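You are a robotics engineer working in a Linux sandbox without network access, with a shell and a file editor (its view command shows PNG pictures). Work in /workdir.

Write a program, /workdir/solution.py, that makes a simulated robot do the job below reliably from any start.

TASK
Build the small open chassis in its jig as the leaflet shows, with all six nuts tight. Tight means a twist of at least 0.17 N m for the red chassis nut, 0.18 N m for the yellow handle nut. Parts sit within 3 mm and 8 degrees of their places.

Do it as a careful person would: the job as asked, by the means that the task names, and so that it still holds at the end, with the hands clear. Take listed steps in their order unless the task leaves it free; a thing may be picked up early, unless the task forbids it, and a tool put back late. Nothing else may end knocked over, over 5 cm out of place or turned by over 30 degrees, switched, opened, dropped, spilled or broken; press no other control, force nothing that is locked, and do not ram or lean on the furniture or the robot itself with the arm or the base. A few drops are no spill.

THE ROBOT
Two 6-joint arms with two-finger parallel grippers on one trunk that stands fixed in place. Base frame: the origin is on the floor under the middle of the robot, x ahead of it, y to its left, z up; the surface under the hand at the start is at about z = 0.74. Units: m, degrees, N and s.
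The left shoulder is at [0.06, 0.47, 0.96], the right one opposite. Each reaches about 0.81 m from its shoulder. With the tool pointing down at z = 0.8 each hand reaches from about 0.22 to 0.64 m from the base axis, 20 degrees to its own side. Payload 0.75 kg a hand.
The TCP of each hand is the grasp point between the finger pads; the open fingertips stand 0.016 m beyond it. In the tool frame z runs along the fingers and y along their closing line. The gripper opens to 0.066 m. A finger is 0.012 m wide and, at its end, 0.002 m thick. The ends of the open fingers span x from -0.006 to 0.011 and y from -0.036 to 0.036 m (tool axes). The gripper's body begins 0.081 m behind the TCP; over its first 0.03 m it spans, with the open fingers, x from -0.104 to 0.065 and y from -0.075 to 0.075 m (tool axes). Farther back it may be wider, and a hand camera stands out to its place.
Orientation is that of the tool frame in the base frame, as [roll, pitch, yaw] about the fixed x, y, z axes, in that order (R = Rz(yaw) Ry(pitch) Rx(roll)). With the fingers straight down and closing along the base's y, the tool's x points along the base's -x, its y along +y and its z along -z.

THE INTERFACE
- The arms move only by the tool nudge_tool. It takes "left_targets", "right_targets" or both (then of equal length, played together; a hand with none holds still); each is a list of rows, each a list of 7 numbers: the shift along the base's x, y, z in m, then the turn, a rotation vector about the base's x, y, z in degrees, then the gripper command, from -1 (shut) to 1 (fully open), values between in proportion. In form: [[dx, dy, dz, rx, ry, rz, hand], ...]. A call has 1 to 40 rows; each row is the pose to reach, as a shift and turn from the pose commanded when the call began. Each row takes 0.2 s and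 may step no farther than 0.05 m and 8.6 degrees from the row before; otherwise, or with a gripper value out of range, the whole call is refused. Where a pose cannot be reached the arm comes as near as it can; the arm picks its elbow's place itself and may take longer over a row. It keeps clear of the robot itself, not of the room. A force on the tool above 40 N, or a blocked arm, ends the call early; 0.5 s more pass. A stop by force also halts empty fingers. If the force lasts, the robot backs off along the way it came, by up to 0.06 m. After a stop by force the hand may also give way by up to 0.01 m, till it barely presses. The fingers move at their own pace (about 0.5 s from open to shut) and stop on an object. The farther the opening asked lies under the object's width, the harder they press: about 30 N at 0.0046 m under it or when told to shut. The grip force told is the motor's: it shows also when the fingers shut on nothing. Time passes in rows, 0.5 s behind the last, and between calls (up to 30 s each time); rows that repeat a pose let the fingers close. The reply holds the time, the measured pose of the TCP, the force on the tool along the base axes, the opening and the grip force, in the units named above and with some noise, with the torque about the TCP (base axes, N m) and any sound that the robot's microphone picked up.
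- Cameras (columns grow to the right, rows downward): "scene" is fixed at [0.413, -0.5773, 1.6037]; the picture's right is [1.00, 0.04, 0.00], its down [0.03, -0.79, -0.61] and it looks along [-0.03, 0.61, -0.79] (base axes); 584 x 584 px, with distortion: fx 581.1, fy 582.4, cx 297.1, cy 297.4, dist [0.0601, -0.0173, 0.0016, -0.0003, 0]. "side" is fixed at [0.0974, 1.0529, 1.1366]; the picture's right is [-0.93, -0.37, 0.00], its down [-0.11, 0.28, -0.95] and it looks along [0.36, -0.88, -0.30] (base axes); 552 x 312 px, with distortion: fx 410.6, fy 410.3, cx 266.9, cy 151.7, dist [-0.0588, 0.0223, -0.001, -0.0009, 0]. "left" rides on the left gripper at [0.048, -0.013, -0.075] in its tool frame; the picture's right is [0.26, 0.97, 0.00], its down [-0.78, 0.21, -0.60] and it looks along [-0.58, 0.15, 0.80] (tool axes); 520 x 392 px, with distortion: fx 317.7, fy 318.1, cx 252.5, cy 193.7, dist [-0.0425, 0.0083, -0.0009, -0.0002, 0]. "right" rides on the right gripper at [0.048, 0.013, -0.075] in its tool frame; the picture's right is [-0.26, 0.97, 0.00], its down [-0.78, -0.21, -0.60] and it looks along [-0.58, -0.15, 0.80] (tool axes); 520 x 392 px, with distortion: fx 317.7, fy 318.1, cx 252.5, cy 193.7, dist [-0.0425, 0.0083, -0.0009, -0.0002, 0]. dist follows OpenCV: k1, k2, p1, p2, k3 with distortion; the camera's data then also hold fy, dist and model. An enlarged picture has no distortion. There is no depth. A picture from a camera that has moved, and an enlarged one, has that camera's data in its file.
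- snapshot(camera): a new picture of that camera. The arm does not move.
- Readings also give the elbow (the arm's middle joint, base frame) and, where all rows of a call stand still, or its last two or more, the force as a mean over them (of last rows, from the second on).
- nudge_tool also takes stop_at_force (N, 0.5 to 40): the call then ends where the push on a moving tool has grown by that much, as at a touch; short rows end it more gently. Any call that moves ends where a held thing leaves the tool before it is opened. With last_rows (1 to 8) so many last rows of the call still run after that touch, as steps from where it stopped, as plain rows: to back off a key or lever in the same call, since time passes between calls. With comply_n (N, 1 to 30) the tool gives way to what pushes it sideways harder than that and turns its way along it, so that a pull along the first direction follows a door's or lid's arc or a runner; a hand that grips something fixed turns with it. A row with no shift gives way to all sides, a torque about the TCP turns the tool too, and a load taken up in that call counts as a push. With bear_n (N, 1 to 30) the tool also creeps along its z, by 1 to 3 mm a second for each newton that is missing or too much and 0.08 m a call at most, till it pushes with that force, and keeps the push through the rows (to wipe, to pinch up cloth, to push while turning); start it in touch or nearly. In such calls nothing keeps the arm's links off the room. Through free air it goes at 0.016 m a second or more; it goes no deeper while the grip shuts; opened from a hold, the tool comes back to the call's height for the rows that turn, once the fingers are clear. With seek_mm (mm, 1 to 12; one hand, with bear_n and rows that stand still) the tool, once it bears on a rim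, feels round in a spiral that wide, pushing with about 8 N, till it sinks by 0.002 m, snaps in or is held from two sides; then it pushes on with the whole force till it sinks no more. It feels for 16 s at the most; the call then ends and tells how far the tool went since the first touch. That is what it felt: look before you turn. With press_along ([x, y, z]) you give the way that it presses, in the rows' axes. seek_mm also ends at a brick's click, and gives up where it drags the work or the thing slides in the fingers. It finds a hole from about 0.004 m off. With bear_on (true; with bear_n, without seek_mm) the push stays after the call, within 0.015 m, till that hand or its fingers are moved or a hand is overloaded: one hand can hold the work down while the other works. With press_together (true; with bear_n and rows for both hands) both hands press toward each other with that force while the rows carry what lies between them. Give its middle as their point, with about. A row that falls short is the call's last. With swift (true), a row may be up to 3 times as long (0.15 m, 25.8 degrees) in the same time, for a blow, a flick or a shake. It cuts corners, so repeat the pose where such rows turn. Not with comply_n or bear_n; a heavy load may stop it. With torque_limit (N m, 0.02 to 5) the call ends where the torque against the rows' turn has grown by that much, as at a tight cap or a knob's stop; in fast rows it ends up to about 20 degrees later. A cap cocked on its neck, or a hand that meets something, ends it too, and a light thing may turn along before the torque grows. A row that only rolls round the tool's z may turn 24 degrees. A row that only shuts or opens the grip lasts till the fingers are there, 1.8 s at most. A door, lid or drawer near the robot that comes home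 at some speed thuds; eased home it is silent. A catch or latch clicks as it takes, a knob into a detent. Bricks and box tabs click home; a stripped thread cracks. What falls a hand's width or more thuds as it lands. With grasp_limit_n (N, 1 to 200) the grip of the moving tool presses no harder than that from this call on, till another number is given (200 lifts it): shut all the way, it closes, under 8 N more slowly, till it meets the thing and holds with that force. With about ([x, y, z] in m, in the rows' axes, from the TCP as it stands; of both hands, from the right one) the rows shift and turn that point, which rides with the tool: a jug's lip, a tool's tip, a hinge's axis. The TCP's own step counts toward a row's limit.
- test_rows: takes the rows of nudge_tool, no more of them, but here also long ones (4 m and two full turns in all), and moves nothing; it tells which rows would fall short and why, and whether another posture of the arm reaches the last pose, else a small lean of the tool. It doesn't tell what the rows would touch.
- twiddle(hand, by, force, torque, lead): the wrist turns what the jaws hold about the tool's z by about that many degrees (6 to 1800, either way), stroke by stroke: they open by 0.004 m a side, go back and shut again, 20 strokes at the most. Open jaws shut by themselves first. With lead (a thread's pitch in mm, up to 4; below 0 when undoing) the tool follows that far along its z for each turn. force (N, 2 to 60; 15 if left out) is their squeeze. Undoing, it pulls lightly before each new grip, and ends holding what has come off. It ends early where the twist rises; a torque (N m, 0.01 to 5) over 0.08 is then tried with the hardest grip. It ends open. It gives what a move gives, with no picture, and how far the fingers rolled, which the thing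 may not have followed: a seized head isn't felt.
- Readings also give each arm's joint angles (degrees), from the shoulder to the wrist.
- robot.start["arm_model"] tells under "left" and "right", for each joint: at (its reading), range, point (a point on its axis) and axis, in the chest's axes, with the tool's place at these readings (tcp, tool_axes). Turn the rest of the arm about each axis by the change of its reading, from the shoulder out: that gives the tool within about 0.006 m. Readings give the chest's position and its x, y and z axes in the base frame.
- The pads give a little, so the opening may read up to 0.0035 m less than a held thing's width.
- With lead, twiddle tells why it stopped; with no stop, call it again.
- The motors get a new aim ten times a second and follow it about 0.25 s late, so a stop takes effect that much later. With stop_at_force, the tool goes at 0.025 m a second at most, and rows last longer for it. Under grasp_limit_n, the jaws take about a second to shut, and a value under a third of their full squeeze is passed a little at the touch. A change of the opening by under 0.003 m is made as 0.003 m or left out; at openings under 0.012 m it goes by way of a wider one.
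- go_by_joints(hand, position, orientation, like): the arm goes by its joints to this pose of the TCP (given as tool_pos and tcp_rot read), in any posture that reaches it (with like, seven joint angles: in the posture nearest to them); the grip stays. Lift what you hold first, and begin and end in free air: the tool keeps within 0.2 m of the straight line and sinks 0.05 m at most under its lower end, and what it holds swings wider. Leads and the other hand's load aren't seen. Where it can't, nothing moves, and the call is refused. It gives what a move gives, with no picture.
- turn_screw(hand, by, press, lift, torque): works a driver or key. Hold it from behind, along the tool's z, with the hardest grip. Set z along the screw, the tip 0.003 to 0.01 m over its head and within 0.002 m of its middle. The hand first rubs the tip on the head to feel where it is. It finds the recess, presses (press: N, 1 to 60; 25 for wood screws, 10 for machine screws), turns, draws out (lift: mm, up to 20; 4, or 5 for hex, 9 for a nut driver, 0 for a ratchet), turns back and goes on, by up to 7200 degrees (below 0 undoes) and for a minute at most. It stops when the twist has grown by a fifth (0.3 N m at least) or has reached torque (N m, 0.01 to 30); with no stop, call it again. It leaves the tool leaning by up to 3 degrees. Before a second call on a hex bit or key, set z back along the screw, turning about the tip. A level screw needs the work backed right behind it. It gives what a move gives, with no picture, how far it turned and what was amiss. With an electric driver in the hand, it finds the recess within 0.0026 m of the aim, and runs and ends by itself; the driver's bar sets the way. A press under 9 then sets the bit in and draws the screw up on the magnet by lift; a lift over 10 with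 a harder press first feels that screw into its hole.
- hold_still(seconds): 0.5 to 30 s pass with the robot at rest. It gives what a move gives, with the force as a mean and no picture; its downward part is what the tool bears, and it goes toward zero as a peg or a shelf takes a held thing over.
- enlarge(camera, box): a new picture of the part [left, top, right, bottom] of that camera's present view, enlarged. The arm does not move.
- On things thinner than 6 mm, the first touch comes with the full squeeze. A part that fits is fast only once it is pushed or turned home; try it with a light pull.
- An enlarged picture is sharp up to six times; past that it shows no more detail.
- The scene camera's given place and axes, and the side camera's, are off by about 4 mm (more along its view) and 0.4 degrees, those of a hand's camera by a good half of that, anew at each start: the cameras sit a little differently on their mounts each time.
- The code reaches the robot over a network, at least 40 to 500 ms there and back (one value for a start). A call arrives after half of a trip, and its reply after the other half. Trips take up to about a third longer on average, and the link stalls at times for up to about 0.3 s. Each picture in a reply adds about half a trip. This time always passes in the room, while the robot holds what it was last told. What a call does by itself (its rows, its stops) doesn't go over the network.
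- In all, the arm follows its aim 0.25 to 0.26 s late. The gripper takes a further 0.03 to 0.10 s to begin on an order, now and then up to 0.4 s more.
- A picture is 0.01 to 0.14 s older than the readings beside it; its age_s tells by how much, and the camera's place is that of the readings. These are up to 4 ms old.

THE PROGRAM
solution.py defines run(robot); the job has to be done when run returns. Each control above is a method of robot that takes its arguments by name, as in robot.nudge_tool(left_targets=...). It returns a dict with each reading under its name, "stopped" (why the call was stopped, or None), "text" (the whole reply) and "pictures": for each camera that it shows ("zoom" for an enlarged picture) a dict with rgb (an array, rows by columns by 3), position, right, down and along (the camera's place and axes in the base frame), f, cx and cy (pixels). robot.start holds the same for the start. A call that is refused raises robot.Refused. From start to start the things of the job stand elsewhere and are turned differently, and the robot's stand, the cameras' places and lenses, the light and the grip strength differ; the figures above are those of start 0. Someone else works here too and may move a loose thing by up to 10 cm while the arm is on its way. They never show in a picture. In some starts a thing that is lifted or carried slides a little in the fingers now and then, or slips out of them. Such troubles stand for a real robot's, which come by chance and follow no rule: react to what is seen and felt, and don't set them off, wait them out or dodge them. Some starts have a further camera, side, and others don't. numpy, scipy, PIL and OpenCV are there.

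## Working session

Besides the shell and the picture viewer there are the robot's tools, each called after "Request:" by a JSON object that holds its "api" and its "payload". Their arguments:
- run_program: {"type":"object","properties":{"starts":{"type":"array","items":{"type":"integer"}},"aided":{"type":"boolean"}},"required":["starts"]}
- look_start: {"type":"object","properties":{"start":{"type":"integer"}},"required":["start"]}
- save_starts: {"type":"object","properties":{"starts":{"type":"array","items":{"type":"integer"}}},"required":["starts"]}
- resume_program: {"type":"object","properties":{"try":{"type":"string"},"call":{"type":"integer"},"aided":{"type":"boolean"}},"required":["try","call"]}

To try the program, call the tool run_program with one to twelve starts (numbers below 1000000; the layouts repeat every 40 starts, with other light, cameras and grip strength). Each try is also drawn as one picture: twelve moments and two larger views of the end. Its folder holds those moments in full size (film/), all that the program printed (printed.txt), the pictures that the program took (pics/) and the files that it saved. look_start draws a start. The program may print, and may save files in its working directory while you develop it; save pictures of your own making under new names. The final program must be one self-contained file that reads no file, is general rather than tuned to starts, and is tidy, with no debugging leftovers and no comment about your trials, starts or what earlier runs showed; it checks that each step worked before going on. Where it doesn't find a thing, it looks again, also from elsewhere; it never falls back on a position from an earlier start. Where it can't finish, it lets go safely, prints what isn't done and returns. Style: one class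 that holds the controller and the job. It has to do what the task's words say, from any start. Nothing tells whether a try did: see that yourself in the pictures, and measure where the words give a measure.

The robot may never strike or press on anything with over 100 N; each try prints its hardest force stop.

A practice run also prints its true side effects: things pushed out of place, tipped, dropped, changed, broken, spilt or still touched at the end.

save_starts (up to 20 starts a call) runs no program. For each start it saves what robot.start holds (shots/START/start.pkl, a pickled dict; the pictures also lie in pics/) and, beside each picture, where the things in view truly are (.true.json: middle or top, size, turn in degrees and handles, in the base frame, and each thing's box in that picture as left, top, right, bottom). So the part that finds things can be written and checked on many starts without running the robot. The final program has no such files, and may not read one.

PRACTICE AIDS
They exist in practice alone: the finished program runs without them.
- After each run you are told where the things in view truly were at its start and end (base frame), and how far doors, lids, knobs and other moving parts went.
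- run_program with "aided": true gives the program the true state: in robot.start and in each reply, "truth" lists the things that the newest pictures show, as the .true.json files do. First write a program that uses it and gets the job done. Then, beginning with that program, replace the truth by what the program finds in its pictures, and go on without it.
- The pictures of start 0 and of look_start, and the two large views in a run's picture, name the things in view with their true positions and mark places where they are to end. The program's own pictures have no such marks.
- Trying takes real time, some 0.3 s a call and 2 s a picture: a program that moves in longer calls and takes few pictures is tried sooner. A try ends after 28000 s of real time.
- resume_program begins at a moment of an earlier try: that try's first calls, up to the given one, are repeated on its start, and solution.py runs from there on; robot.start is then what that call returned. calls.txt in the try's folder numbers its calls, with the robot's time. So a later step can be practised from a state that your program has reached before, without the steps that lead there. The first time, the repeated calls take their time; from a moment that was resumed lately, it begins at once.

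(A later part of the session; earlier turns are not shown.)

```bash
cd /workdir; cat src/f4_handling.py; cat expbase.py e10.py lg.sh
```

```text
    # ------------------------------------------------------------ travelling

    def lowest(self, arm, q):
        """How far over the table the hand and its load are in a posture."""
        gripper, camera, _, _, *load = self.moving_bodies(arm, q)
        return min(apply(body.pose, body.shape.cloud)[:, 2].min() for body in (gripper, camera, *load)) - TABLE

    def route(self, arm, goal):
        """A path that leads up, across over the tops of all loose parts, and down to a posture; None if none is clear."""
        scene = obstacles(self.furniture() + self.standing() + self.arm_bodies(self.other(arm)))
        needs = [max(CRUISE - self.lowest(arm, q), 0) for q in (arm.q, goal)]
        routes = []
        for first, last, fold in itertools.product((0, 0.04, 0.08, 0.16), (0, 0.04, 0.08, 0.16), (0, 0.35, 0.7, 1)):
            up, down = hoist(arm.q, needs[0] + first), hoist(goal, needs[1] + last)[::-1]
            routes.append((up, [up[-1], folded(up[-1], fold), folded(down[0], fold), down[0]], down))
        routes.sort(key=lambda legs: leg_lengths(sum(legs, [])).sum())
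        for room, (up, across, down) in itertools.product((14 * MM, 6 * MM), routes):
            postures = sweep(across, 0.02)
            postures = [postures[k] for k in np.argsort(np.arange(len(postures)) * 0.618034 % 1)]
            if all(leeway(q) > -2 * DEG and self.lowest(arm, q) > CRUISE - 0.01
                   and clearance(self.moving_bodies(arm, q), scene, 0.02) > room for q in postures):
                return [q for leg in (up, across, down) if leg_lengths(leg).sum() > MM for q in sweep(leg)] + [goal]
        return None

    def travel(self, arm, goal, gap=None):
        """Goes to a posture, and there sets the fingers to a gap."""
        arm.base = moved(arm.shoulder, arm.errors[6:12])
        self.update_tool(arm)
        path = self.route(arm, goal)
        if path is None:
            raise RuntimeError(f"the {arm.hand} arm finds no clear way")
        self.follow(arm, path, learn=0.3)
        self.expect(arm, self.tool_at(arm, goal), 0.012)
        if gap is not None and abs(gap - arm.gap) > 2 * MM:
            self.set_gap(arm, gap)

    def parkings(self, arm):
        """Folded postures out of the way; those first that hide least of the table's middle from the fixed cameras."""
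        middle = level_grid(np.arange(0.3, 0.66, 0.03), np.arange(-0.24, 0.3, 0.03)) + EZ * (TABLE + 0.05)
        postures = [np.array([np.sign(arm.base[1, 3]) * swing, -35, 125, 0, 80, 0]) * DEG for swing in (60, 90, 30, 0)]
        return sorted(postures, key=lambda q: sum(hidden(middle, eye.pose[:3, 3], world_solids(self.arm_bodies(arm, q))).sum()
                                                  for eye in self.eyes.values()))

    def park(self, arm):
        if np.abs(arm.q - arm.parking).max() > 5 * DEG:
            self.travel(arm, arm.parking)

    # ------------------------------------------------------------ measuring

    def fit(self, views, movers, start=3 * MM):
        """Fits the views' eyes, what is built so far, and the movers, each of which comes with its doubt."""
        built = [part for part in self.placed() if not any(part is body for body, _ in movers)]
        movers = movers + [(part, on_table(0.5 * MM, 0.6 * DEG)) for part in built]
        bodies = [body for body, _ in movers]
        priors = [(thing, thing.pose, doubt) for thing, doubt in movers + [(view.eye, view.eye.doubt) for view in views]]
        return fit_edges(views, [self.jig] + bodies, priors, [self.leaflet] + self.standing(*bodies), start)

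    def correct(self, arm, eye):
        """Sets the arm's whole frame off so that its camera is where it was measured; this holds nearby."""
        held = arm.held and arm.held.pose
        arm.base = eye.pose @ inverse(self.tool_at(arm, eye.q) @ arm.mount) @ arm.base
        if arm.held:
            arm.grasp = inverse(self.tool_at(arm, eye.q)) @ held
        self.update_tool(arm)

    def confirm(self, arm, part):
        """Finds a part anew from above it, since it or its neighbours may have been moved."""
        before, spots = part.pose, self.table_spots(2.5 * MM)
        views = [self.look(arm.hand), self.look_round("scene", core_of(part), 0.13)]
        self.doubt_parts(self.loose(), views)
        self.forget(part)
        guesses = [new_body(part.kind, before) for _ in range(2)]
        for view, guess in zip(views, guesses):
            fit_edges([view], [guess], [(guess, before, on_table(8 * MM, 8 * DEG))], self.masks(), 5 * MM)
        found = [guess for guess in guesses if guess.match > MATCHED]
        for view in views:
            found += self.candidates(view, spots[norm(spots - before[:3, 3] * [1, 1, 0] - EZ * TABLE) < 0.13], False)
        known = len(self.parts)
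        self.adopt(found, views, MATCHED + 0.06)
        near = [new for new in self.parts[known:] if new.kind == part.kind and norm((new.pose - before)[:3, 3]) < 12 * MM]
        if not near:
            raise RuntimeError(f"the {KINDS[part.kind].title} is not where it was")
        self.forget(near[0])
        self.parts.append(part)
        part.pose = min(near[0].pose @ like_turns(part.kind), key=lambda turned: norm(difference(turned, before)[3:]))

    def locate(self, arm, part, start):
        """Measures a loose part and its neighbours with the hand's own camera."""
        view = self.look(arm.hand, box_corners(part), 0.012 + start)
        near = [other for other in self.loose() if other is not part and in_picture(view, project(view, box_corners(other))[0]).any()]
        self.fit([view], [(part, on_table(2 * start, 6 * DEG))] + [(other, on_table(3 * MM, 3 * DEG)) for other in near], start)
        self.correct(arm, view.eye)
        if part.match < 0.3:
            raise RuntimeError(f"the hand's camera does not see the {KINDS[part.kind].title}")

    def measure(self, arm, part, goal, thorough=False):
        """Measures a part in or at the hand against the jig and what is built in it, with every camera that sees it.
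        Where it is not found at once, or if asked to be thorough, it also tries slips in the fingers."""
        points, before = np.vstack([box_corners(part), box_corners(new_body(part.kind, goal))]), part.pose
        views = [self.look(camera, points, 0.03) for camera in (arm.hand, *self.eyes)]
        self.fit(views, [(part, in_space(2 * MM, 2 * DEG))])
        if arm.held and (thorough or part.match < 0.5):
            tips = arm.tool @ pose(FINGERTIP)
            slips = [new_body(part.kind, tips @ pose(np.array([x, 0, z]) * MM, rot_y(tilt * DEG)) @ inverse(tips) @ before)
                     for x, z, tilt in itertools.product((-16, -8, 0, 8, 16), (-8, 0, 8), (-24, -12, 0, 12, 24))]
            for slip in slips:
                fit_edges(views, [slip], [(slip, slip.pose, in_space(4 * MM, 6 * DEG))], self.masks(), 4 * MM)
            part.pose = max([part, *slips], key=lambda body: body.match * body.seen / (body.seen + 20)).pose
            self.fit(views, [(part, in_space(2 * MM, 2 * DEG))], 2 * MM)
        self.correct(arm, views[0].eye)
        for eye in self.eyes.values():
            eye.doubt = eye.covariance + in_space(0.1 * MM, 0.005 * DEG)
        if part.match < 0.35:
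            raise RuntimeError(f"the cameras do not see the {KINDS[part.kind].title} where it should be")
        return views[0].eye

    def seat_for(self, name, nominal):
        """A nominal seat, shifted and turned onto the pegs as they stand."""
        holes = apply(nominal, KINDS[name].holes)
        pegs = [(peg, part) for part in self.placed() for peg in apply(part.pose, KINDS[part.kind].pegs)]
        mates = [min(pegs, key=lambda peg: norm((peg[0] - hole)[:2])) for hole in holes] if name != "foot" else []
        if not mates:
            return nominal
        ends = np.array([peg for peg, _ in mates])
        heading = np.arctan2(*(ends[-1] - ends[0])[1::-1]) if len(ends) > 1 else yaw_of(mates[0][1].pose)
        turn = 0 if KINDS[name].nut else wrap(heading - yaw_of(nominal), np.pi / 2)
        return moved(nominal, np.r_[(ends - holes).mean(0)[:2], 0, 0, 0, turn])

    @staticmethod
    def height_over(part, seat):
        """How far the higher of the part's holes is over its seat."""
        return apply(part.pose, KINDS[part.kind].holes)[:, 2].max() - seat[2, 3]

    # ------------------------------------------------------------ taking and leaving

    def pick(self, carry):
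        arm, part = carry.arm, carry.source.part
        self.park(self.other(arm))
        self.focus, grasp, tips = core_of(part), inverse(part.pose) @ carry.take, pose(FINGERTIP)
        gap, q = carry.width + 2 * OPEN_PLAY, self.joints_to(arm, carry.take)
        postures = sorted(self.viewpoints(arm, self.focus, (0.22, 0.27, 0.33)), key=lambda other: leg_lengths([q, other])[0])
        self.travel(arm, next((other for other in postures[:6] if self.route(arm, other)), hoist(q, CRUISE)[-1]), FULL_GAP)
        self.confirm(arm, part)
        if (clearance(self.hand_bodies(arm, part.pose @ grasp, gap), self.scene(part)) < 0
                or leeway(self.joints_to(arm, part.pose @ grasp)) < -DEG):
            raise RuntimeError(f"the {KINDS[part.kind].title} cannot be taken as planned")
        self.set_gap(arm, gap)
        self.travel(arm, self.joints_to(arm, backed(part.pose @ grasp, 0.048)))
        self.locate(arm, part, 4 * MM)
        goal = part.pose @ grasp @ tips
        self.move(arm, backed(part.pose @ grasp, 0.033), raised(part.pose @ grasp, 5 * MM), step=0.012)
        self.expect(arm, raised(part.pose @ grasp, 5 * MM), 6 * MM)
        self.settle(arm, tips, goal, 0.02, 1.2 * MM)
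        self.dip(arm, tips, goal[2, 3] + 0.5 * MM)
        self.set_gap(arm, 0, rows=4, grasp_limit_n=200)
        if not carry.width - 4 * MM < arm.gap < carry.width + 3 * MM:
            raise RuntimeError(f"the fingers did not close on the {KINDS[part.kind].title}")
        centred = inverse(arm.tool) @ part.pose
        centred[1, 3] -= apply(centred, grasp[:3, 3])[1]
        arm.held, arm.grasp, arm.carry = part, centred, carry
        self.rise(arm, 0.03)

    def deliver(self, arm):
        """Takes the held part to its place, or to a spot on the table."""
        place, goal = self.landing(arm)
        arm.carry.tries += 1
        self.park(self.other(arm))
        if place is None:
            self.put_down(arm, goal)
        else:
            self.insert(arm, goal)
        if arm.carry.tries == 1:
            self.shun(arm.carry, -1)

    def put_down(self, arm, goal):
        self.travel(arm, self.joints_to(arm, raised(goal, 0.015) @ inverse(arm.grasp)))
        self.measure(arm, arm.held, goal)
        self.move(arm, raised(goal, 4 * MM) @ inverse(arm.grasp), raised(goal, -1.5 * MM) @ inverse(arm.grasp), step=4 * MM)
        part = self.release(arm, goal)
        self.locate(arm, part, 4 * MM)

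    def insert(self, arm, nominal):
        """Sets the held part over its pegs or pocket, sees that it has entered, and lowers it onto its seat."""
        part, kind = arm.held, KINDS[arm.held.kind]
        self.travel(arm, self.joints_to(arm, raised(nominal, kind.depth + 0.012) @ inverse(arm.grasp)))
        self.measure(arm, part, nominal, arm.carry.tries > 1)
        for attempt, probe in enumerate(PROBES):
            seat = self.enter(arm, nominal, probe)
            if self.height_over(part, seat) < kind.depth - ENTERED:
                break
            self.move(arm, raised(arm.tool, 8 * MM), step=4 * MM)
            self.measure(arm, part, nominal, attempt == 1)
        else:
            raise RuntimeError(f"the {kind.title} does not enter its place")
        self.push_home(arm, seat)
        self.release(arm, raised(seat, NUT_RUN - 2 * MM) if kind.nut else seat)
        self.measure(arm, part, seat)
        part.place, part.tight, part.tries = self.place_of(part), False, []
        if part.place is None:
            raise RuntimeError(f"the {kind.title} has not stayed in its place")
        part.pose = pose([*part.pose[:2, 3], (part.pose if kind.nut else seat)[2, 3]], rot_z(yaw_of(part.pose)))

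    def enter(self, arm, nominal, probe):
        """Lines the held part up just over its pegs, or by a probe's offset beside them, and dips it; returns its seat."""
        part, kind = arm.held, KINDS[arm.held.kind]
        for count in range(4):
            seat, before = self.seat_for(part.kind, nominal), part.pose
            self.settle(arm, arm.grasp, pose(probe + EZ * kind.depth) @ seat, kind.lever, 0.35 * MM)
            if count and norm(difference(part.pose, before) * [1, 1, 1, 0.1, 0.1, 0.1]) < 3 * MM:
                break
            self.measure(arm, part, nominal)
        for depth in (3 * MM, 5 * MM):
            self.dip(arm, arm.grasp, seat[2, 3] + kind.depth - depth)
            self.measure(arm, part, nominal)
            if not 0.4 * MM < kind.depth - self.height_over(part, seat) < ENTERED:
                break
        return self.seat_for(part.kind, nominal)

    def push_home(self, arm, seat):
        """Slides the held part down its pegs; where it catches, it is wriggled. A nut goes only as far as the thread."""
        part, kind = arm.held, KINDS[arm.held.kind]
        end = raised(seat, NUT_RUN - 1.5 * MM) if kind.nut else seat
        for attempt in range(4):
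            height = self.height_over(part, end)
            if height > 1.2 * MM:
                wriggle = [pose([x * MM, y * MM, height - 2 * MM], rot_z(yaw * MM / (kind.lever + 0.01)))
                           for x, y, yaw in attempt * np.array([[1, 1, 1], [-1, 1, -1], [-1, -1, 1], [1, -1, -1]])]
                steps = [*(wriggle if attempt else []), pose([0, 0, -1.5 * MM])]
                self.move(arm, *(end @ step @ inverse(arm.grasp) for step in steps), step=2 * MM if attempt else 6 * MM)
                self.measure(arm, part, seat)
            if self.height_over(part, end) <= (SEATED - 0.2 * MM if attempt else 1.2 * MM):
                return
        raise RuntimeError(f"the {kind.title} does not go down onto its seat")

    def release(self, arm, where):
        """Lets go of the held part, which is to stay where it is said to be, and lifts the hand off it."""
        part, arm.held = arm.held, None
        part.pose, self.focus = where, where[:3, 3]
        self.set_gap(arm, arm.carry.width + 2 * RELEASE_PLAY, rows=3)
        self.withdraw(arm)
        return part

import traceback, copy
def f1(v): return '['+' '.join('%.1f'%x for x in np.ravel(v))+']'
class Stop(Exception): pass
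class X(ChassisBuilder):
    ncall=0; told=[]; nfit=0; save=True; now=0; nset=0; truth=[]; until=None; MAXSET=8; recheck=False; TMAX=4700; checked=[]
    def say(s,*a): log(f'{s.ncall:4d} {s.now:5.0f}s',*a)
    def read(s,r):
        super().read(r); s.now=r['time_s']
        if s.save:
            with open('replies.pkl','ab') as f: pickle.dump((s.ncall,{k:v for k,v in r.items() if k not in('pictures','truth','arm_model')}),f)
        if s.ncall and r['stopped']: s.say('STOPPED',r['stopped'][:300])
        new=[l[:200] for l in r.get('text','').split('\n') if not l.startswith(('left_','right_','time_s','chest','moved','held still')) and (l[:14] not in s.told or 'ound' in l or 'heard' in l)]
        if new and s.ncall: s.say('TEXT',new); s.told=s.told+[l[:14] for l in new]
    def call(s,name,**a):
        if s.now>s.TMAX: raise Stop()
        s.ncall+=1; return super().call(name,**a)
    def look(s,*a,**k):
        s.ncall+=1; return super().look(*a,**k)
    def rel(s,p,ref=None):
        ref=s.jig.pose if ref is None else ref
        return f1(difference(p,ref)*U6)
    def fit(s,views,movers,start=3*MM):
        b=[m.pose for m,_ in movers]; e=[v.eye.pose for v in views]; t=time.process_time()
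        sets=super().fit(views,movers,start); s.nfit+=1
        if movers:
            m=movers[0][0]
            s.say(f'    fit{s.nfit} {m.kind} m={m.match:.2f} n={m.seen:.0f} d',s.rel(m.pose,b[0]),'sd',f1(np.sqrt(np.diag(m.covariance))*U6),'eyes',[round(float(v.eye.match),2) for v in views],s.rel(views[0].eye.pose,e[0]),f'{time.process_time()-t:.1f}s')
        if s.save: tile([overlay(v,sets) for v in views],3,f'fit{s.nfit:03d}.jpg')
        return sets
    def measure(s,a,part,goal,thorough=False):
        s.flush()
        r=super().measure(a,part,goal,thorough)
        d=difference(part.pose,goal); d[5]=wrap(yaw_of(part.pose)-yaw_of(goal),2*np.pi/KINDS[part.kind].turns)
        d[3:5]=(goal[:3,:3]@np.cross(EZ,goal[:3,:3].T@part.pose[:3,2]))[:2]
        s.say('   measured',part.kind,f1(d*U6),'F',f1(a.force),'gap %.1f'%(a.gap*1e3)); return r
    def settle(s,a,f,g,*x,**k):
        n=s.ncall; super().settle(a,f,g,*x,**k); s.say('    settle',s.ncall-n,'q3 %.0f'%(a.q[2]/DEG),s.rel(a.tool@f,g))
    def travel(s,a,goal,gap=None):
        t=time.process_time(); super().travel(a,goal,gap); s.say('  travel',a.hand,f1(goal/DEG),f1((a.q-goal)/DEG),f'{time.process_time()-t:.1f}s')
    def plan(s,name):
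        t=time.process_time(); c=super().plan(name)
        s.say('PLAN',name,c.arm.hand,'cost %.1f'%c.cost,'w',c.width*1e3,'tip',f1(apply(c.grasp,FINGERTIP)*1e3),'lean %.0f'%(np.arccos(-c.grasp[2,2])/DEG),'from',s.rel(c.source.where),'to',s.rel(c.target.where),'relay' if c.target.place is None else '',f'{time.process_time()-t:.1f}s'); return c
    def pick(s,c):
        super().pick(c); s.say(' picked gap %.1f'%(c.arm.gap*1e3),'sq',c.arm.squeeze,'tips in part',f1(apply(inverse(c.arm.grasp),FINGERTIP)*1e3))
    def deliver(s,a):
        p=a.held; super().deliver(a); s.say('DELIVERED',p.kind,s.rel(p.pose),p.place is not None)
    def best_strokes(s,n):
        b=super().best_strokes(n); s.say('STROKES',b.arm.hand,'lean %.0f'%(b.lean/DEG),round(b.start/DEG),round(b.span/DEG)); return b
    felt=[]
    def flush(s):
        if s.felt: s.say('     felt',' '.join(s.felt)); s.felt=[]
    def swing(s,st,c,a,b,gap=None,**k):
        t=super().swing(st,c,a,b,gap,**k)
        if b>a: s.felt=s.felt+['%.1f/%.0f'%(st.arm.gap*1e3,t*100)]
        if not s.pulling: s.felt=s.felt+['(%.1f)'%((apply(st.arm.tool,PAD)-c)[2]*1e3-NUT_GRIP*1e3)]
        if k.get('grasp_limit_n') is None and b<a and len(s.felt)>3 and s.pulling: s.flush()
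        return t
    pulling=False
    def pull_tight(s,st,n):
        s.flush(); s.pulling=True
        try: r=super().pull_tight(st,n)
        finally: s.pulling=False; s.flush()
        s.say('   PULLED',r); return r
    def tighten(s,n):
        super().tighten(n); s.say('TIGHT',n.kind,s.rel(n.pose))
    def survey(s,focus=None):
        t=time.process_time(); super().survey(focus)
        s.say('SURVEY',None if focus is None else f1(focus*1e3),'missing',{n:s.missing(n) for n in KINDS if s.missing(n)},f'{time.process_time()-t:.0f}s')
        s.say('   ',' '.join(f"{p.kind}{'*' if p.place is not None else ''}{f1(np.r_[difference(p.pose,s.jig.pose)[:3]*1e3,tilt_of(p.pose)/DEG])}" for p in s.parts))
    def report(s,e):
        tb=traceback.extract_tb(e.__traceback__)
        s.say('SETBACK',repr(e)[:300],'<',' '.join(f'{f.name}:{f.lineno}' for f in tb[1:] if f.name not in('call','read'))); s.nset+=1
        print(f'{s.ncall} {s.now:.0f}s',str(e)[:150])
        if s.nset>s.MAXSET: raise Stop()
    def next_step(s):
        s.dump()
        for k in ('red','yellow'):
            if s.recheck and k not in s.checked and not s.open_places(k) and all(p.tight for p in s.placed(k)):
                s.checked=s.checked+[k]; s.say('RECHECK',k)
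                for p in sorted(s.placed(k),key=lambda p:s.remoteness(p.place))[-2 if k=='red' else -1:]: p.tight=False; p.tries=[]
        if s.until and not s.open_places(s.until) and all(p.tight for p in s.placed() if KINDS[p.kind].nut): raise Stop()
        return super().next_step()
    def take_stock(s):
        s.dump(); super().take_stock()
    def dump(s):
        try: s.call('hold_still',seconds=0.5)
        except RuntimeError as e: s.say('dump',e)
        d={k:v for k,v in s.__dict__.items() if k not in('robot','nset','until','MAXSET')}
        for a in s.arms.values():
            if a.carry:
                for st in (a.carry.source,a.carry.target): st.scene=st.tools=st.reach=st.known=st.grasps=None
        for l in s.lenses.values(): l.rgb=l.rgb[...,:0]
        with open(f'state_{s.ncall}_{s.now:.1f}_{s.arms["left"].q[0]/DEG:.0f}.pkl','wb') as f:
            p=pickle.Pickler(f); ids={id(v):('shape',k) for k,v in SHAPES.items()}
            ids.update({id(pl):('place',n,k) for n,kind in KINDS.items() for k,pl in enumerate(kind.places)})
            p.persistent_id=lambda o: ids.get(id(o)); p.dump(d)
        s.say('DUMP')
    @classmethod
    def load(cls,robot,path):
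        s=cls.__new__(cls); u=pickle.Unpickler(open(path,'rb'))
        u.persistent_load=lambda k: SHAPES[k[1]] if k[0]=='shape' else KINDS[k[1]].places[k[2]]
        s.__dict__.update(u.load()); s.robot=robot
        for p in s.parts: p.tries=p.tries if isinstance(getattr(p,'tries',0),list) else []
        return s
    @classmethod
    def open(cls,robot):
        t=robot.start['time_s']
        if t<1: return cls(robot)
        c=sorted(glob.glob('/workdir/runs/*/state_*_*_*.pkl'),key=lambda f:abs(float(f.split('_')[-2])-t))
        best=None
        for f in c[:6]:
            s=cls.load(robot,f); q=[a.q for a in s.arms.values()]; ChassisBuilder.read(s,robot.start)
            e=max(np.abs(a.q-b).max() for a,b in zip(s.arms.values(),q))/DEG+abs(float(f.split('_')[-2])-t)
            if best is None or e<best[0]: best=(e,s,f)
        log('RESUMED',best[2],best[0]); return best[1]
def go(robot,cls=None,**k):
    s=(cls or X).open(robot); s.__dict__.update(k)
    try: s.build()
    except Stop: print('stopped early')
    except Exception: log(traceback.format_exc()); print(traceback.format_exc()[-600:])
    s.say('END cpu %.0f'%time.process_time()); print('end',s.ncall,s.now,len(s.placed()),sum(p.tight for p in s.placed()))
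def run(robot): go(robot,MAXSET=6,recheck=True)
#!/bin/bash
# lg.sh run from to : compact log
awk -v a=${2:-0} -v b=${3:-99999} '$1>=a && $1<=b' runs/$1/log.txt | grep -v "DUMP\|travel\|  fit[0-9]\|TEXT.*allow a turn" | sed 's/  */ /g' | cut -c1-${4:-150}
```

```bash
cd /workdir; ./lg.sh 027_start15 500 1320 420 | head -120
```

```text
 502 760s measured red [0.2 -0.4 6.0 -0.2 0.1 -0.0] F [18.0 -10.7 -4.5] gap 30.4
 502 760s DELIVERED red [59.5 90.2 68.5 -0.0 0.0 90.0] True
 503 763s STROKES left lean 50 -50 45
 507 768s measured red [-0.2 0.2 6.0 0.2 0.1 0.0] F [1.5 -0.1 3.9] gap 30.4
 509 773s felt (-1.4)
 512 773s measured red [-0.7 0.3 5.6 1.9 1.9 0.7] F [11.6 -5.2 -8.5] gap 30.4
 562 903s felt 21.8/28 (0.8) (-1.4) 21.8/30 (-0.3) (-1.3) 21.8/25 (-0.2) (-1.1) 21.8/28 (-0.1) (-0.1) 21.8/27 (-0.5) (-0.1) 21.8/22 (-1.2) (0.2) 21.8/21 (-0.1) (-0.0) 21.8/25 (0.9) (-1.4) 21.8/28 (-0.9) (-0.5) 21.8/26 (-1.1) (1.1) 21.8/22 (1.3) (-0.3) 21.8/29 (-1.1) (-0.4) 21.8/27 (1.0) (-0.7) 21.8/28 (-0.4) (-0.3) 21.8/23 (-0.4) (1.1) 21.8/11 (2.1) (-0.3)
 565 903s measured red [-0.3 -0.0 3.9 0.8 1.9 1.3] F [12.8 -5.7 -8.1] gap 30.7
 614 1036s felt 21.8/27 (-0.3) (1.0) 21.8/19 (1.6) (0.0) 21.8/23 (1.0) (-0.5) 21.8/24 (0.4) (0.0) 21.8/22 (0.5) (-0.5) 21.8/28 (0.1) (0.4) 21.8/27 (0.8) (0.1) 21.8/26 (0.8) (-0.1) 21.8/27 (0.1) (-0.4) 21.8/24 (-1.0) (-0.1) 21.8/23 (1.0) (-0.2) 21.8/15 (-1.0) (0.2) 21.8/25 (0.6) (0.6) 21.8/26 (1.2) (-0.8) 21.8/26 (0.4) (0.2) 21.8/27 (-0.5) (0.3)
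 617 1036s measured red [-0.4 -0.2 1.9 0.3 2.2 1.3] F [11.6 -5.5 -8.5] gap 30.7
 647 1118s felt 21.8/18 (2.1) (0.8) 21.8/26 (0.7) (0.1) 21.8/29 (-0.9) (-0.5) 21.8/22 (-0.3) (0.4) 21.8/27 (1.4) (0.7) 21.8/18 (0.9) (-0.8) 21.8/23 (-0.5) (-0.7) 21.8/28 (0.5) (-0.1) 21.8/25 (0.9) (0.7) 21.8/27 (1.7) (-0.3)
 650 1118s measured red [-0.4 -0.1 0.6 0.6 2.0 1.2] F [12.6 -7.5 -8.9] gap 30.7
 657 1130s felt 30.7/23 30.7/22 30.7/28 30.7/27 30.7/27 30.7/22
 666 1143s felt 21.4/23 21.4/29 21.4/30 21.4/28 21.4/31 21.4/26
 675 1157s felt 21.4/22 21.3/31 21.3/29 21.3/28 21.3/28 21.3/26
 684 1170s felt 21.4/13 21.4/27 21.4/29 21.4/32 21.4/25 21.4/29
 693 1184s felt 21.3/31 21.3/30 21.3/25 21.3/30 21.4/28 21.4/19
 702 1198s felt 21.4/17 21.4/26 21.4/27 21.4/27 21.4/26 21.4/26
 711 1211s felt 21.4/20 21.4/20 21.4/27 21.4/32 21.4/25 21.4/32
 720 1224s felt 21.4/24 21.4/43 21.4/39 21.4/47 21.4/53 21.6/53
 723 1228s felt 22.4/45 22.7/47
 723 1228s PULLED True
 729 1232s measured red [0.3 -0.2 0.4 -1.4 -0.5 1.2] F [13.7 -7.8 -7.0] gap 30.7
 729 1232s TIGHT red [59.7 90.2 62.9 -1.5 0.7 91.2]
 730 1234s PLAN red right cost 1.5 w 24.0 tip [0.0 0.0 8.1] lean 25 from [-143.3 -224.5 0.0 0.0 0.0 50.3] to [60.5 -89.6 62.6 0.0 0.0 0.0] 0.0s
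 742 1266s settle 1 q3 125 [1.8 1.9 4.0 1.7 0.0 0.0]
 745 1273s picked gap 21.4 sq 30.4 tips in part [0.9 -0.3 7.4]
 751 1284s measured red [-2.2 1.0 23.7 0.4 0.3 0.2] F [-0.5 0.1 3.2] gap 21.4
 754 1288s settle 3 q3 46 [0.8 0.2 3.3 0.0 -0.2 0.1]
 757 1288s measured red [0.5 0.2 16.0 0.2 0.3 0.0] F [0.1 -0.3 -2.6] gap 21.4
 757 1288s settle 0 q3 46 [1.0 0.4 3.3 0.2 0.3 0.0]
 761 1292s measured red [-1.2 -0.7 8.2 0.0 0.5 -0.0] F [-17.1 -10.5 1.4] gap 21.4
 765 1294s measured red [1.0 0.0 5.9 0.2 0.2 -0.2] F [2.4 1.0 5.7] gap 21.4
 770 1298s measured red [0.7 0.2 6.1 -0.2 -0.0 0.4] F [20.6 13.5 -3.0] gap 30.4
 770 1298s DELIVERED red [60.7 -89.6 68.6 -0.0 0.0 105.4] True
 771 1300s STROKES right lean 50 -262 45
 775 1307s measured red [0.2 -0.1 6.0 -0.2 -0.0 0.7] F [-3.3 -1.2 3.7] gap 30.4
 778 1313s felt (0.2)
 781 1313s measured red [0.2 -0.0 6.1 0.0 0.1 0.3] F [-16.6 -5.5 2.7] gap 30.4
 829 1444s felt 21.8/30 (-0.9) (-0.4) 21.8/31 (-1.1) (0.1) 21.8/22 (0.4) (-0.4) 21.8/23 (-0.3) (-1.0) 21.8/17 (-0.9) (-0.1) 21.8/24 (-0.9) (-0.2) 21.8/26 (-0.3) (0.2) 21.8/21 (0.1) (-0.1) 21.8/27 (-0.9) (-0.5) 21.8/28 (0.8) (0.1) 21.8/16 (0.2) (-0.5) 21.8/29 (0.0) (-0.0) 21.8/17 (-0.2) (-0.2) 21.8/17 (-1.6) (-0.9) 21.8/15 (-0.8) (-1.5) 21.8/26 (-0.8) (-0.5)
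 832 1444s measured red [0.3 -0.2 4.0 0.1 0.1 0.3] F [-22.1 -8.4 3.3] gap 30.7
 880 1574s felt 21.8/25 (-0.7) (-0.6) 21.8/25 (-0.4) (-1.1) 21.8/16 (-1.9) (-0.1) 21.8/19 (-0.5) (-0.7) 21.8/21 (-2.5) (-0.3) 21.8/24 (-0.5) (-0.1) 21.8/-9 (-2.2) (0.2) 21.8/26 (-0.5) (-0.8) 21.8/27 (-1.3) (-0.2) 21.8/27 (-0.8) (-0.5) 21.8/28 (-0.6) (-0.6) 21.8/27 (-0.4) (-0.5) 21.8/25 (-3.2) (0.0) 21.8/22 (0.5) (-0.2) 21.8/26 (-1.0) (-1.3) 21.8/22 (-1.1) (-1.6)
 883 1574s measured red [0.2 -0.2 2.0 0.1 -0.1 0.7] F [-21.2 -8.2 3.5] gap 30.7
 917 1668s felt 21.8/27 (0.0) (-1.4) 21.8/18 (-1.2) (-1.8) 21.8/32 (-1.7) (-1.3) 21.8/17 (-1.9) (0.6) 21.8/27 (-0.4) (-0.6) 21.8/16 (-0.3) (0.9) 21.8/26 (-0.8) (0.3) 21.8/20 (-0.3) (-0.6) 21.8/14 (-2.6) (-0.1) 21.8/30 (-0.9) (-0.2) 21.8/21 (-0.2) (-0.9)
 920 1668s measured red [0.2 -0.1 0.6 0.2 -0.1 1.0] F [-20.5 -8.2 3.6] gap 30.7
 927 1680s felt 30.7/24 30.7/26 30.7/24 30.7/15 30.7/11 30.7/24
 936 1694s felt 21.3/29 21.3/24 21.3/21 21.3/24 21.3/28 21.3/31
 945 1707s felt 21.4/23 21.4/17 21.4/19 21.4/28 21.4/30 21.4/27
 954 1721s felt 21.3/21 21.3/26 21.3/27 21.3/26 21.3/29 21.3/19
 963 1735s felt 21.4/25 21.4/28 21.4/30 21.4/31 21.4/31 21.4/28
 972 1749s felt 21.4/30 21.4/22 21.4/29 21.4/31 21.4/39 21.4/41
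 977 1756s felt 21.4/35 21.4/47 21.4/43 22.1/57
 977 1756s PULLED True
 983 1760s measured red [0.0 0.1 0.1 0.0 -0.0 1.2] F [14.5 7.6 -6.5] gap 31.0
 983 1760s TIGHT red [60.6 -89.5 62.7 -0.0 -0.0 106.2]
 984 1762s PLAN red right cost 2.5 w 24.0 tip [0.0 0.0 8.9] lean 35 from [-156.2 -396.2 0.0 0.0 0.0 35.8] to [-60.5 89.6 62.5 0.0 0.0 0.0] 0.0s
 994 1781s settle 2 q3 126 [1.8 -0.9 4.0 -0.5 0.2 -0.5]
 997 1786s picked gap 21.1 sq 29.9 tips in part [-0.5 -0.3 8.9]
1003 1799s measured red [1.7 2.4 26.2 -0.8 1.0 -0.1] F [1.6 2.0 4.0] gap 21.1
1027 1826s settle 24 q3 45 [1.0 0.9 5.0 -2.6 1.8 1.0]
1030 1826s measured red [0.1 1.3 18.1 -2.4 2.0 0.9] F [-13.0 -17.3 1.2] gap 21.1
1035 1832s settle 5 q3 51 [0.8 1.0 5.3 -0.2 0.2 -0.0]
1038 1832s measured red [0.9 1.6 18.2 -0.1 0.2 0.0] F [-0.4 0.2 -6.1] gap 21.1
1039 1834s settle 1 q3 51 [0.5 0.5 5.3 -0.5 0.2 0.1]
1043 1836s measured red [1.0 2.0 14.0 -0.2 0.4 0.2] F [-2.0 -2.9 3.3] gap 21.1
1047 1838s measured red [3.9 4.8 25.6 0.0 -0.3 0.4] F [1.8 2.3 -7.4] gap 21.1
1054 1847s settle 7 q3 51 [0.8 0.5 5.2 -0.6 0.3 0.1]
1057 1847s measured red [0.9 1.1 18.6 -0.4 0.3 0.1] F [-1.6 -0.8 -3.0] gap 21.1
1057 1847s settle 0 q3 51 [0.9 0.8 5.9 -0.4 0.3 0.2]
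1061 1850s measured red [0.2 0.1 10.0 -0.8 0.6 0.2] F [-12.2 -15.3 2.3] gap 21.1
1065 1852s measured red [0.2 0.1 6.0 -0.0 0.1 0.1] F [13.7 17.8 -4.1] gap 21.1
1070 1856s measured red [0.1 -0.0 5.9 -0.1 0.1 0.1] F [13.4 17.7 -3.9] gap 30.2
1070 1856s DELIVERED red [-60.4 89.9 68.5 0.0 0.0 0.1] True
1071 1858s STROKES left lean 0 -250 315
1078 1882s measured red [0.1 0.3 5.9 0.1 0.1 0.7] F [2.1 -2.3 5.6] gap 30.7
1080 1889s felt (-1.1)
1083 1889s measured red [-0.1 0.7 6.1 -0.0 0.1 1.0] F [15.4 -15.1 -3.2] gap 30.7
1089 1914s felt 21.8/2 (-0.1) (-0.7) 21.8/-1 (-1.7) (-0.5)
1092 1914s measured red [-0.2 0.3 4.4 -0.1 -0.1 0.9] F [7.9 -8.4 -3.8] gap 30.7
1098 1940s felt 21.8/3 (-1.7) (-0.8) 21.8/3 (1.1) (-0.4)
1101 1940s measured red [1.0 -1.1 5.3 1.0 0.7 0.7] F [13.3 -13.1 -4.1] gap 31.7
1110 1969s felt 21.8/4 (-3.1) (-0.6) 21.8/8 (-1.3) (-0.3)
1113 1969s measured red [0.2 -1.0 3.1 0.8 0.2 0.8] F [17.0 -17.0 -3.9] gap 30.7
1119 1994s felt 23.2/5 (-1.3) (0.5) 22.9/8 (-1.5) (0.3)
1122 1994s measured red [0.9 -0.9 2.7 0.5 0.4 0.2] F [7.8 -6.8 -5.0] gap 30.9
1123 1999s STOPPED stopped in row 10 (left hand): the held thing left the tool; the commanded pose is now the measured one
1123 1999s TEXT ['stopped in row 10 (left hand): the held thing left the tool; the commanded pose is now the measured one']
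1123 1999s SETBACK RuntimeError('stopped in row 10 (left hand): the held thing left the tool; the commanded pose is now the measured one') < next_step:2178 next_step:2020 tighten:2161 tighten:1962 run_down:1920 swing:2149 swing:1893 follow:1098
1132 2010s SURVEY [470.4 85.6 802.5] missing {} 2s
1132 2010s handle[-69.4 -146.6 0.0 0.0] carrier[-79.6 -286.5 -0.0 0.0] carrier[141.5 -403.1 0.0 0.0] yellow[35.0 -473.1 0.0 0.0] upright[-18.3 405.5 0.0 0.0] yellow[99.1 -307.4 0.0 0.0] red[-197.1 -324.7 -0.0 0.0] upright[-188.3 -84.9 0.0 0.0] foot*[59.1 90.9 8.3 0.0] foot*[60.2 -87.8 8.2 0.0] foot*[-60.4 89.4 8.2 0.0] foot*[-59.8 -88.7 8.2 0.0] long*[59.5 1.2 22.5 0.0] long*[-60.4 -1.5 22.5 0.0] cross*[-0.4 89.2 42.
1133 2013s STROKES left lean 10 -294 180
1138 2022s measured red [0.6 -1.3 2.7 0.6 0.4 -0.3] F [-12.4 12.9 0.6] gap 31.0
1142 2032s felt (-0.4)
1145 2032s measured red [1.0 -1.9 2.4 0.8 0.6 0.4] F [-14.6 15.4 0.4] gap 31.0
1146 2039s STOPPED stopped in row 26 (left hand): the held thing left the tool; the commanded pose is now the measured one
1146 2039s SETBACK RuntimeError('stopped in row 26 (left hand): the held thing left the tool; the commanded pose is now the measured one') < next_step:2178 next_step:2020 tighten:2161 tighten:1962 run_down:1920 swing:2149 swing:1893 follow:1098
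1155 2050s SURVEY [470.4 85.6 802.5] missing {} 2s
1155 2050s handle[-69.4 -146.6 0.0 0.0] carrier[-79.6 -286.5 -0.0 0.0] carrier[141.5 -403.1 0.0 0.0] yellow[35.0 -473.1 0.0 0.0] upright[-18.3 405.5 0.0 0.0] yellow[99.1 -307.4 0.0 0.0] red[-197.1 -324.7 -0.0 0.0] upright[-188.3 -84.9 0.0 0.0] foot*[59.3 90.5 8.3 0.0] foot*[60.2 -87.7 8.2 0.0] foot*[-60.3 89.7 8.2 0.0] foot*[-59.7 -88.8 8.2 0.0] long*[59.6 0.8 22.5 0.0] long*[-60.3 -1.4 22.5 0.0] cross*[0.0 89.0 42.6
1156 2052s STROKES left lean 15 -300 180
1161 2061s measured red [-5.1 1.2 4.0 0.0 -0.0 -0.4] F [-2.7 2.5 1.0] gap 30.7
1164 2070s felt (-0.2)
1167 2070s measured red [-5.4 -0.7 3.5 0.0 -0.4 0.0] F [-13.0 15.9 -0.2] gap 30.7
1168 2080s STOPPED stopped in row 35 (left hand): the held thing left the tool; the commanded pose is now the measured one
1168 2080s SETBACK RuntimeError('stopped in row 35 (left hand): the held thing left the tool; the commanded pose is now the measured one') < next_step:2178 next_step:2020 tighten:2161 tighten:1962 run_down:1920 swing:2149 swing:1893 follow:1098
1177 2091s SURVEY [470.4 85.6 802.5] missing {} 2s
1177 2091s handle[-69.4 -146.6 0.0 0.0] carrier[-79.6 -286.5 -0.0 0.0] carrier[141.5 -403.1 0.0 0.0] yellow[35.0 -473.1 0.0 0.0] upright[-18.3 405.5 0.0 0.0] yellow[99.1 -307.4 0.0 0.0] red[-197.1 -324.7 -0.0 0.0] upright[-188.3 -84.9 0.0 0.0] foot*[59.5 90.6 8.3 0.0] foot*[61.1 -87.3 8.2 0.0] foot*[-62.1 90.0 8.2 0.0] foot*[-60.0 -89.8 8.2 0.0] long*[60.3 -2.8 22.5 0.0] long*[-61.8 1.4 22.5 0.0] cross*[-6.6 92.7 42.
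1178 2094s STROKES left lean 20 -318 135
1183 2104s measured red [-8.0 -1.7 4.7 0.1 -0.4 0.6] F [-5.2 7.1 1.1] gap 30.6
1186 2111s felt (-2.5)
1189 2111s measured red [-8.2 -1.5 5.0 -0.2 0.6 0.6] F [-10.8 15.4 1.6] gap 30.6
1196 2135s STOPPED stopped in row 22 (left hand): the held thing left the tool; the commanded pose is now the measured one
1196 2135s SETBACK RuntimeError('stopped in row 22 (left hand): the held thing left the tool; the commanded pose is now the measured one') < next_step:2178 next_step:2020 tighten:2161 tighten:1962 run_down:1920 swing:2149 swing:1893 follow:1098
1205 2147s SURVEY [470.4 85.6 802.5] missing {} 2s
1205 2147s handle[-69.4 -146.6 0.0 0.0] carrier[-79.6 -286.5 -0.0 0.0] carrier[141.5 -403.1 0.0 0.0] yellow[35.0 -473.1 0.0 0.0] upright[-18.3 405.5 0.0 0.0] yellow[99.1 -307.4 0.0 0.0] red[-197.1 -324.7 -0.0 0.0] upright[-188.3 -84.9 0.0 0.0] foot*[59.8 90.7 8.3 0.0] foot*[61.9 -87.1 8.2 0.0] foot*[-63.6 91.0 8.2 0.0] foot*[-59.7 -89.6 8.2 0.0] long*[59.8 -4.9 22.5 0.0] long*[-62.1 0.3 22.5 0.0] cross*[-9.2 89.8 42.
1206 2149s STROKES left lean 25 -318 135
1208 2160s felt 21.4/10 (-4.4) (-1.9)
1211 2160s measured red [0.8 -0.9 3.2 0.5 -0.2 -1.4] F [1.3 -1.9 2.1] gap 31.2
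1214 2168s felt (-0.9)
1217 2168s measured red [0.9 -0.9 3.0 1.3 -0.5 -0.9] F [-9.3 12.9 1.2] gap 31.2
1226 2181s felt 31.2/23 31.2/21 31.2/23 31.2/13 31.2/13 31.2/10
```

```bash
cd /workdir; for r in 0 2 5 12 19 54 58; do echo == $r; grep -A40 RECHECK runs/027_start$r/log.txt | grep "RECHECK\|felt\|PULLED\|STROKES\|PLAN" | awk '/PLAN/{p=0} /RECHECK/{p=1} p' | sed 's/  */ /g' | cut -c1-230; done
```

```text
== 0
1233 2344s RECHECK red
1233 2344s STROKES left lean 40 -58 45
1241 2365s felt (-1.7)
1252 2379s felt 30.8/13 30.8/11 30.8/-1 30.8/20 30.8/23 30.8/22
1259 2389s felt 22.8/23 22.8/26 22.0/11 21.3/34 21.7/41 22.0/41
1259 2389s PULLED True
1266 2397s STROKES left lean 0 -246 315
1273 2415s felt (-1.7)
1284 2429s felt 31.2/1 31.2/-1 31.2/2 31.2/3 31.2/0 31.2/4
1287 2434s felt 21.3/-1 21.3/39
1287 2434s PULLED True
1913 3658s RECHECK yellow
1913 3658s STROKES left lean 15 -337 135
1921 3677s felt (-1.2)
1933 3693s felt 36.9/4 36.9/-4 36.9/5 36.9/2 36.9/5 36.9/1
1935 3696s felt 27.0/43
1935 3696s PULLED True
== 2
1258 2020s RECHECK red
1258 2020s STROKES left lean 20 -58 45
1264 2031s felt (-2.7)
1277 2045s felt 31.7/2 31.7/5 31.7/2 31.7/6 31.7/5 31.7/9
1283 2053s felt 22.1/-6 21.6/32 21.8/32 22.1/29 22.7/31
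1283 2053s PULLED True
1290 2059s STROKES right lean 10 -277 90
1299 2090s felt (-0.4)
1309 2100s felt 29.9/-4 29.9/1 29.9/0 29.9/1 29.9/0 29.9/-2
1311 2103s felt 21.9/34
1311 2103s PULLED True
2064 3204s RECHECK yellow
2064 3204s STROKES left lean 0 -240 315
2075 3238s felt (-0.5)
2087 3251s felt 37.1/5 37.1/-1 37.1/2 37.3/-4 37.1/2 37.1/2
2089 3253s felt 27.0/41
2089 3253s PULLED True
== 5
1238 2084s RECHECK red
1238 2084s STROKES left lean 30 -52 45
1246 2100s felt (1.1)
1259 2115s felt 31.4/3 31.4/-2 31.4/10 31.4/13 31.4/9 31.4/12
1263 2121s felt 22.0/0 21.3/27 21.5/53
1263 2121s PULLED True
1270 2128s STROKES left lean 0 -246 315
1276 2143s felt (0.8)
1286 2155s felt 31.4/-3 31.4/2 31.4/-1 31.4/4 31.4/0 31.4/0
1291 2162s felt 22.4/15 21.7/2 21.3/26 21.5/36
1291 2162s PULLED True
1930 3340s RECHECK yellow
1930 3340s STROKES left lean 20 -337 135
1937 3358s felt (1.0)
1947 3370s felt 36.7/11 36.7/11 36.7/10 36.7/7 36.7/8 36.7/6
1951 3376s felt 28.3/35 27.2/-19 26.8/49
1951 3376s PULLED True
== 12
1459 2551s RECHECK red
1459 2551s STROKES left lean 50 -52 32
1465 2562s felt (-0.5)
1474 2571s felt 31.4/14 31.4/14 31.4/19 31.4/18 31.4/19
1482 2583s felt 22.8/24 22.8/28 22.3/21 21.6/17 21.3/29
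1490 2594s felt 22.8/28 22.8/29 22.4/25 21.7/14 21.3/32
1498 2606s felt 22.8/34 22.8/29 22.6/30 21.7/15 21.3/34
1506 2617s felt 22.8/38 22.8/31 22.6/27 21.8/20 21.3/35
1512 2624s felt 22.7/30 22.8/37 22.6/27 22.0/25 21.3/15
1512 2624s PULLED True
1519 2630s STROKES left lean 20 -363 90
1525 2644s felt (-0.4)
1535 2655s felt 31.4/7 31.4/1 31.4/4 31.4/4 31.4/0 31.4/1
1537 2657s felt 22.6/41
1537 2657s PULLED True
2269 3882s RECHECK yellow
2269 3882s STROKES left lean 40 -360 90
2276 3897s felt (0.5)
2289 3912s felt 36.9/11 36.9/12 36.9/7 36.9/3 36.9/3 36.9/-3
2292 3915s felt 26.9/36 26.8/41
2292 3915s PULLED True
== 19
1465 2758s RECHECK red
1465 2758s STROKES right lean 60 -272 38
1476 2790s felt (-0.8)
1487 2804s felt 30.4/25 30.4/30 30.4/28 30.4/18 30.4/30 30.4/29
1492 2811s felt 22.4/41 21.8/28 21.3/46 21.4/72
1492 2811s PULLED True
1499 2817s STROKES left lean 45 -54 45
1509 2847s felt (-0.7)
1519 2859s felt 31.3/13 31.3/22 31.3/27 31.3/4 31.3/22 31.3/20
1525 2867s felt 22.8/41 22.1/29 21.4/41 21.4/52 22.3/51
1525 2867s PULLED True
2344 4361s RECHECK yellow
2344 4361s STROKES right lean 35 -272 90
2352 4389s felt (0.0)
2362 4402s felt 35.5/9 35.5/5 35.5/8 35.5/7 35.5/-3 35.5/-3
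2366 4407s felt 28.6/36 27.7/26 26.7/39
2366 4407s PULLED True
== 54
1259 2296s RECHECK red
1259 2296s STROKES right lean 20 -254 45
1267 2324s felt (-0.8)
1280 2342s felt 29.7/-1 29.7/-3 29.7/6 29.7/1 29.7/-1 29.7/2
1285 2349s felt 22.5/22 21.6/1 21.3/32 21.3/40
1285 2349s PULLED True
1292 2357s STROKES left lean 0 -240 315
1302 2389s felt (-2.9)
1315 2406s felt 31.5/5 31.5/-1 31.5/-2 31.5/-1 31.5/-3 31.5/3
1320 2414s felt 22.5/11 21.6/-5 21.3/32 21.3/40
1320 2414s PULLED True
1950 3513s RECHECK yellow
1950 3513s STROKES right lean 0 -152 315
1958 3542s felt (-0.3)
1969 3558s felt 36.0/3 36.0/6 36.0/4 36.0/2 36.0/4 36.0/0
1972 3562s felt 27.3/9 26.7/38
1972 3562s PULLED True
== 58
1005 1651s RECHECK red
1005 1651s STROKES right lean 10 -246 135
1015 1683s felt (0.5)
1025 1694s felt 30.4/-9 30.4/11 30.4/8 30.4/-1 30.4/5 30.4/4
1027 1697s felt 22.2/43
1027 1697s PULLED True
1034 1702s STROKES left lean 0 -240 315
1045 1735s felt (-0.5)
1055 1746s felt 31.5/2 31.5/-2 31.5/3 31.5/-5 31.5/-2 31.5/0
1059 1750s felt 22.4/4 21.7/4 21.5/39
1059 1750s PULLED True
1875 2795s RECHECK yellow
1875 2795s STROKES right lean 0 -154 315
1884 2827s felt (-1.3)
1894 2838s felt 35.9/7 35.9/0 35.9/-6 35.9/1 35.9/4 35.9/-2
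1898 2843s felt 28.7/19 27.7/4 27.0/38
1898 2843s PULLED True
```

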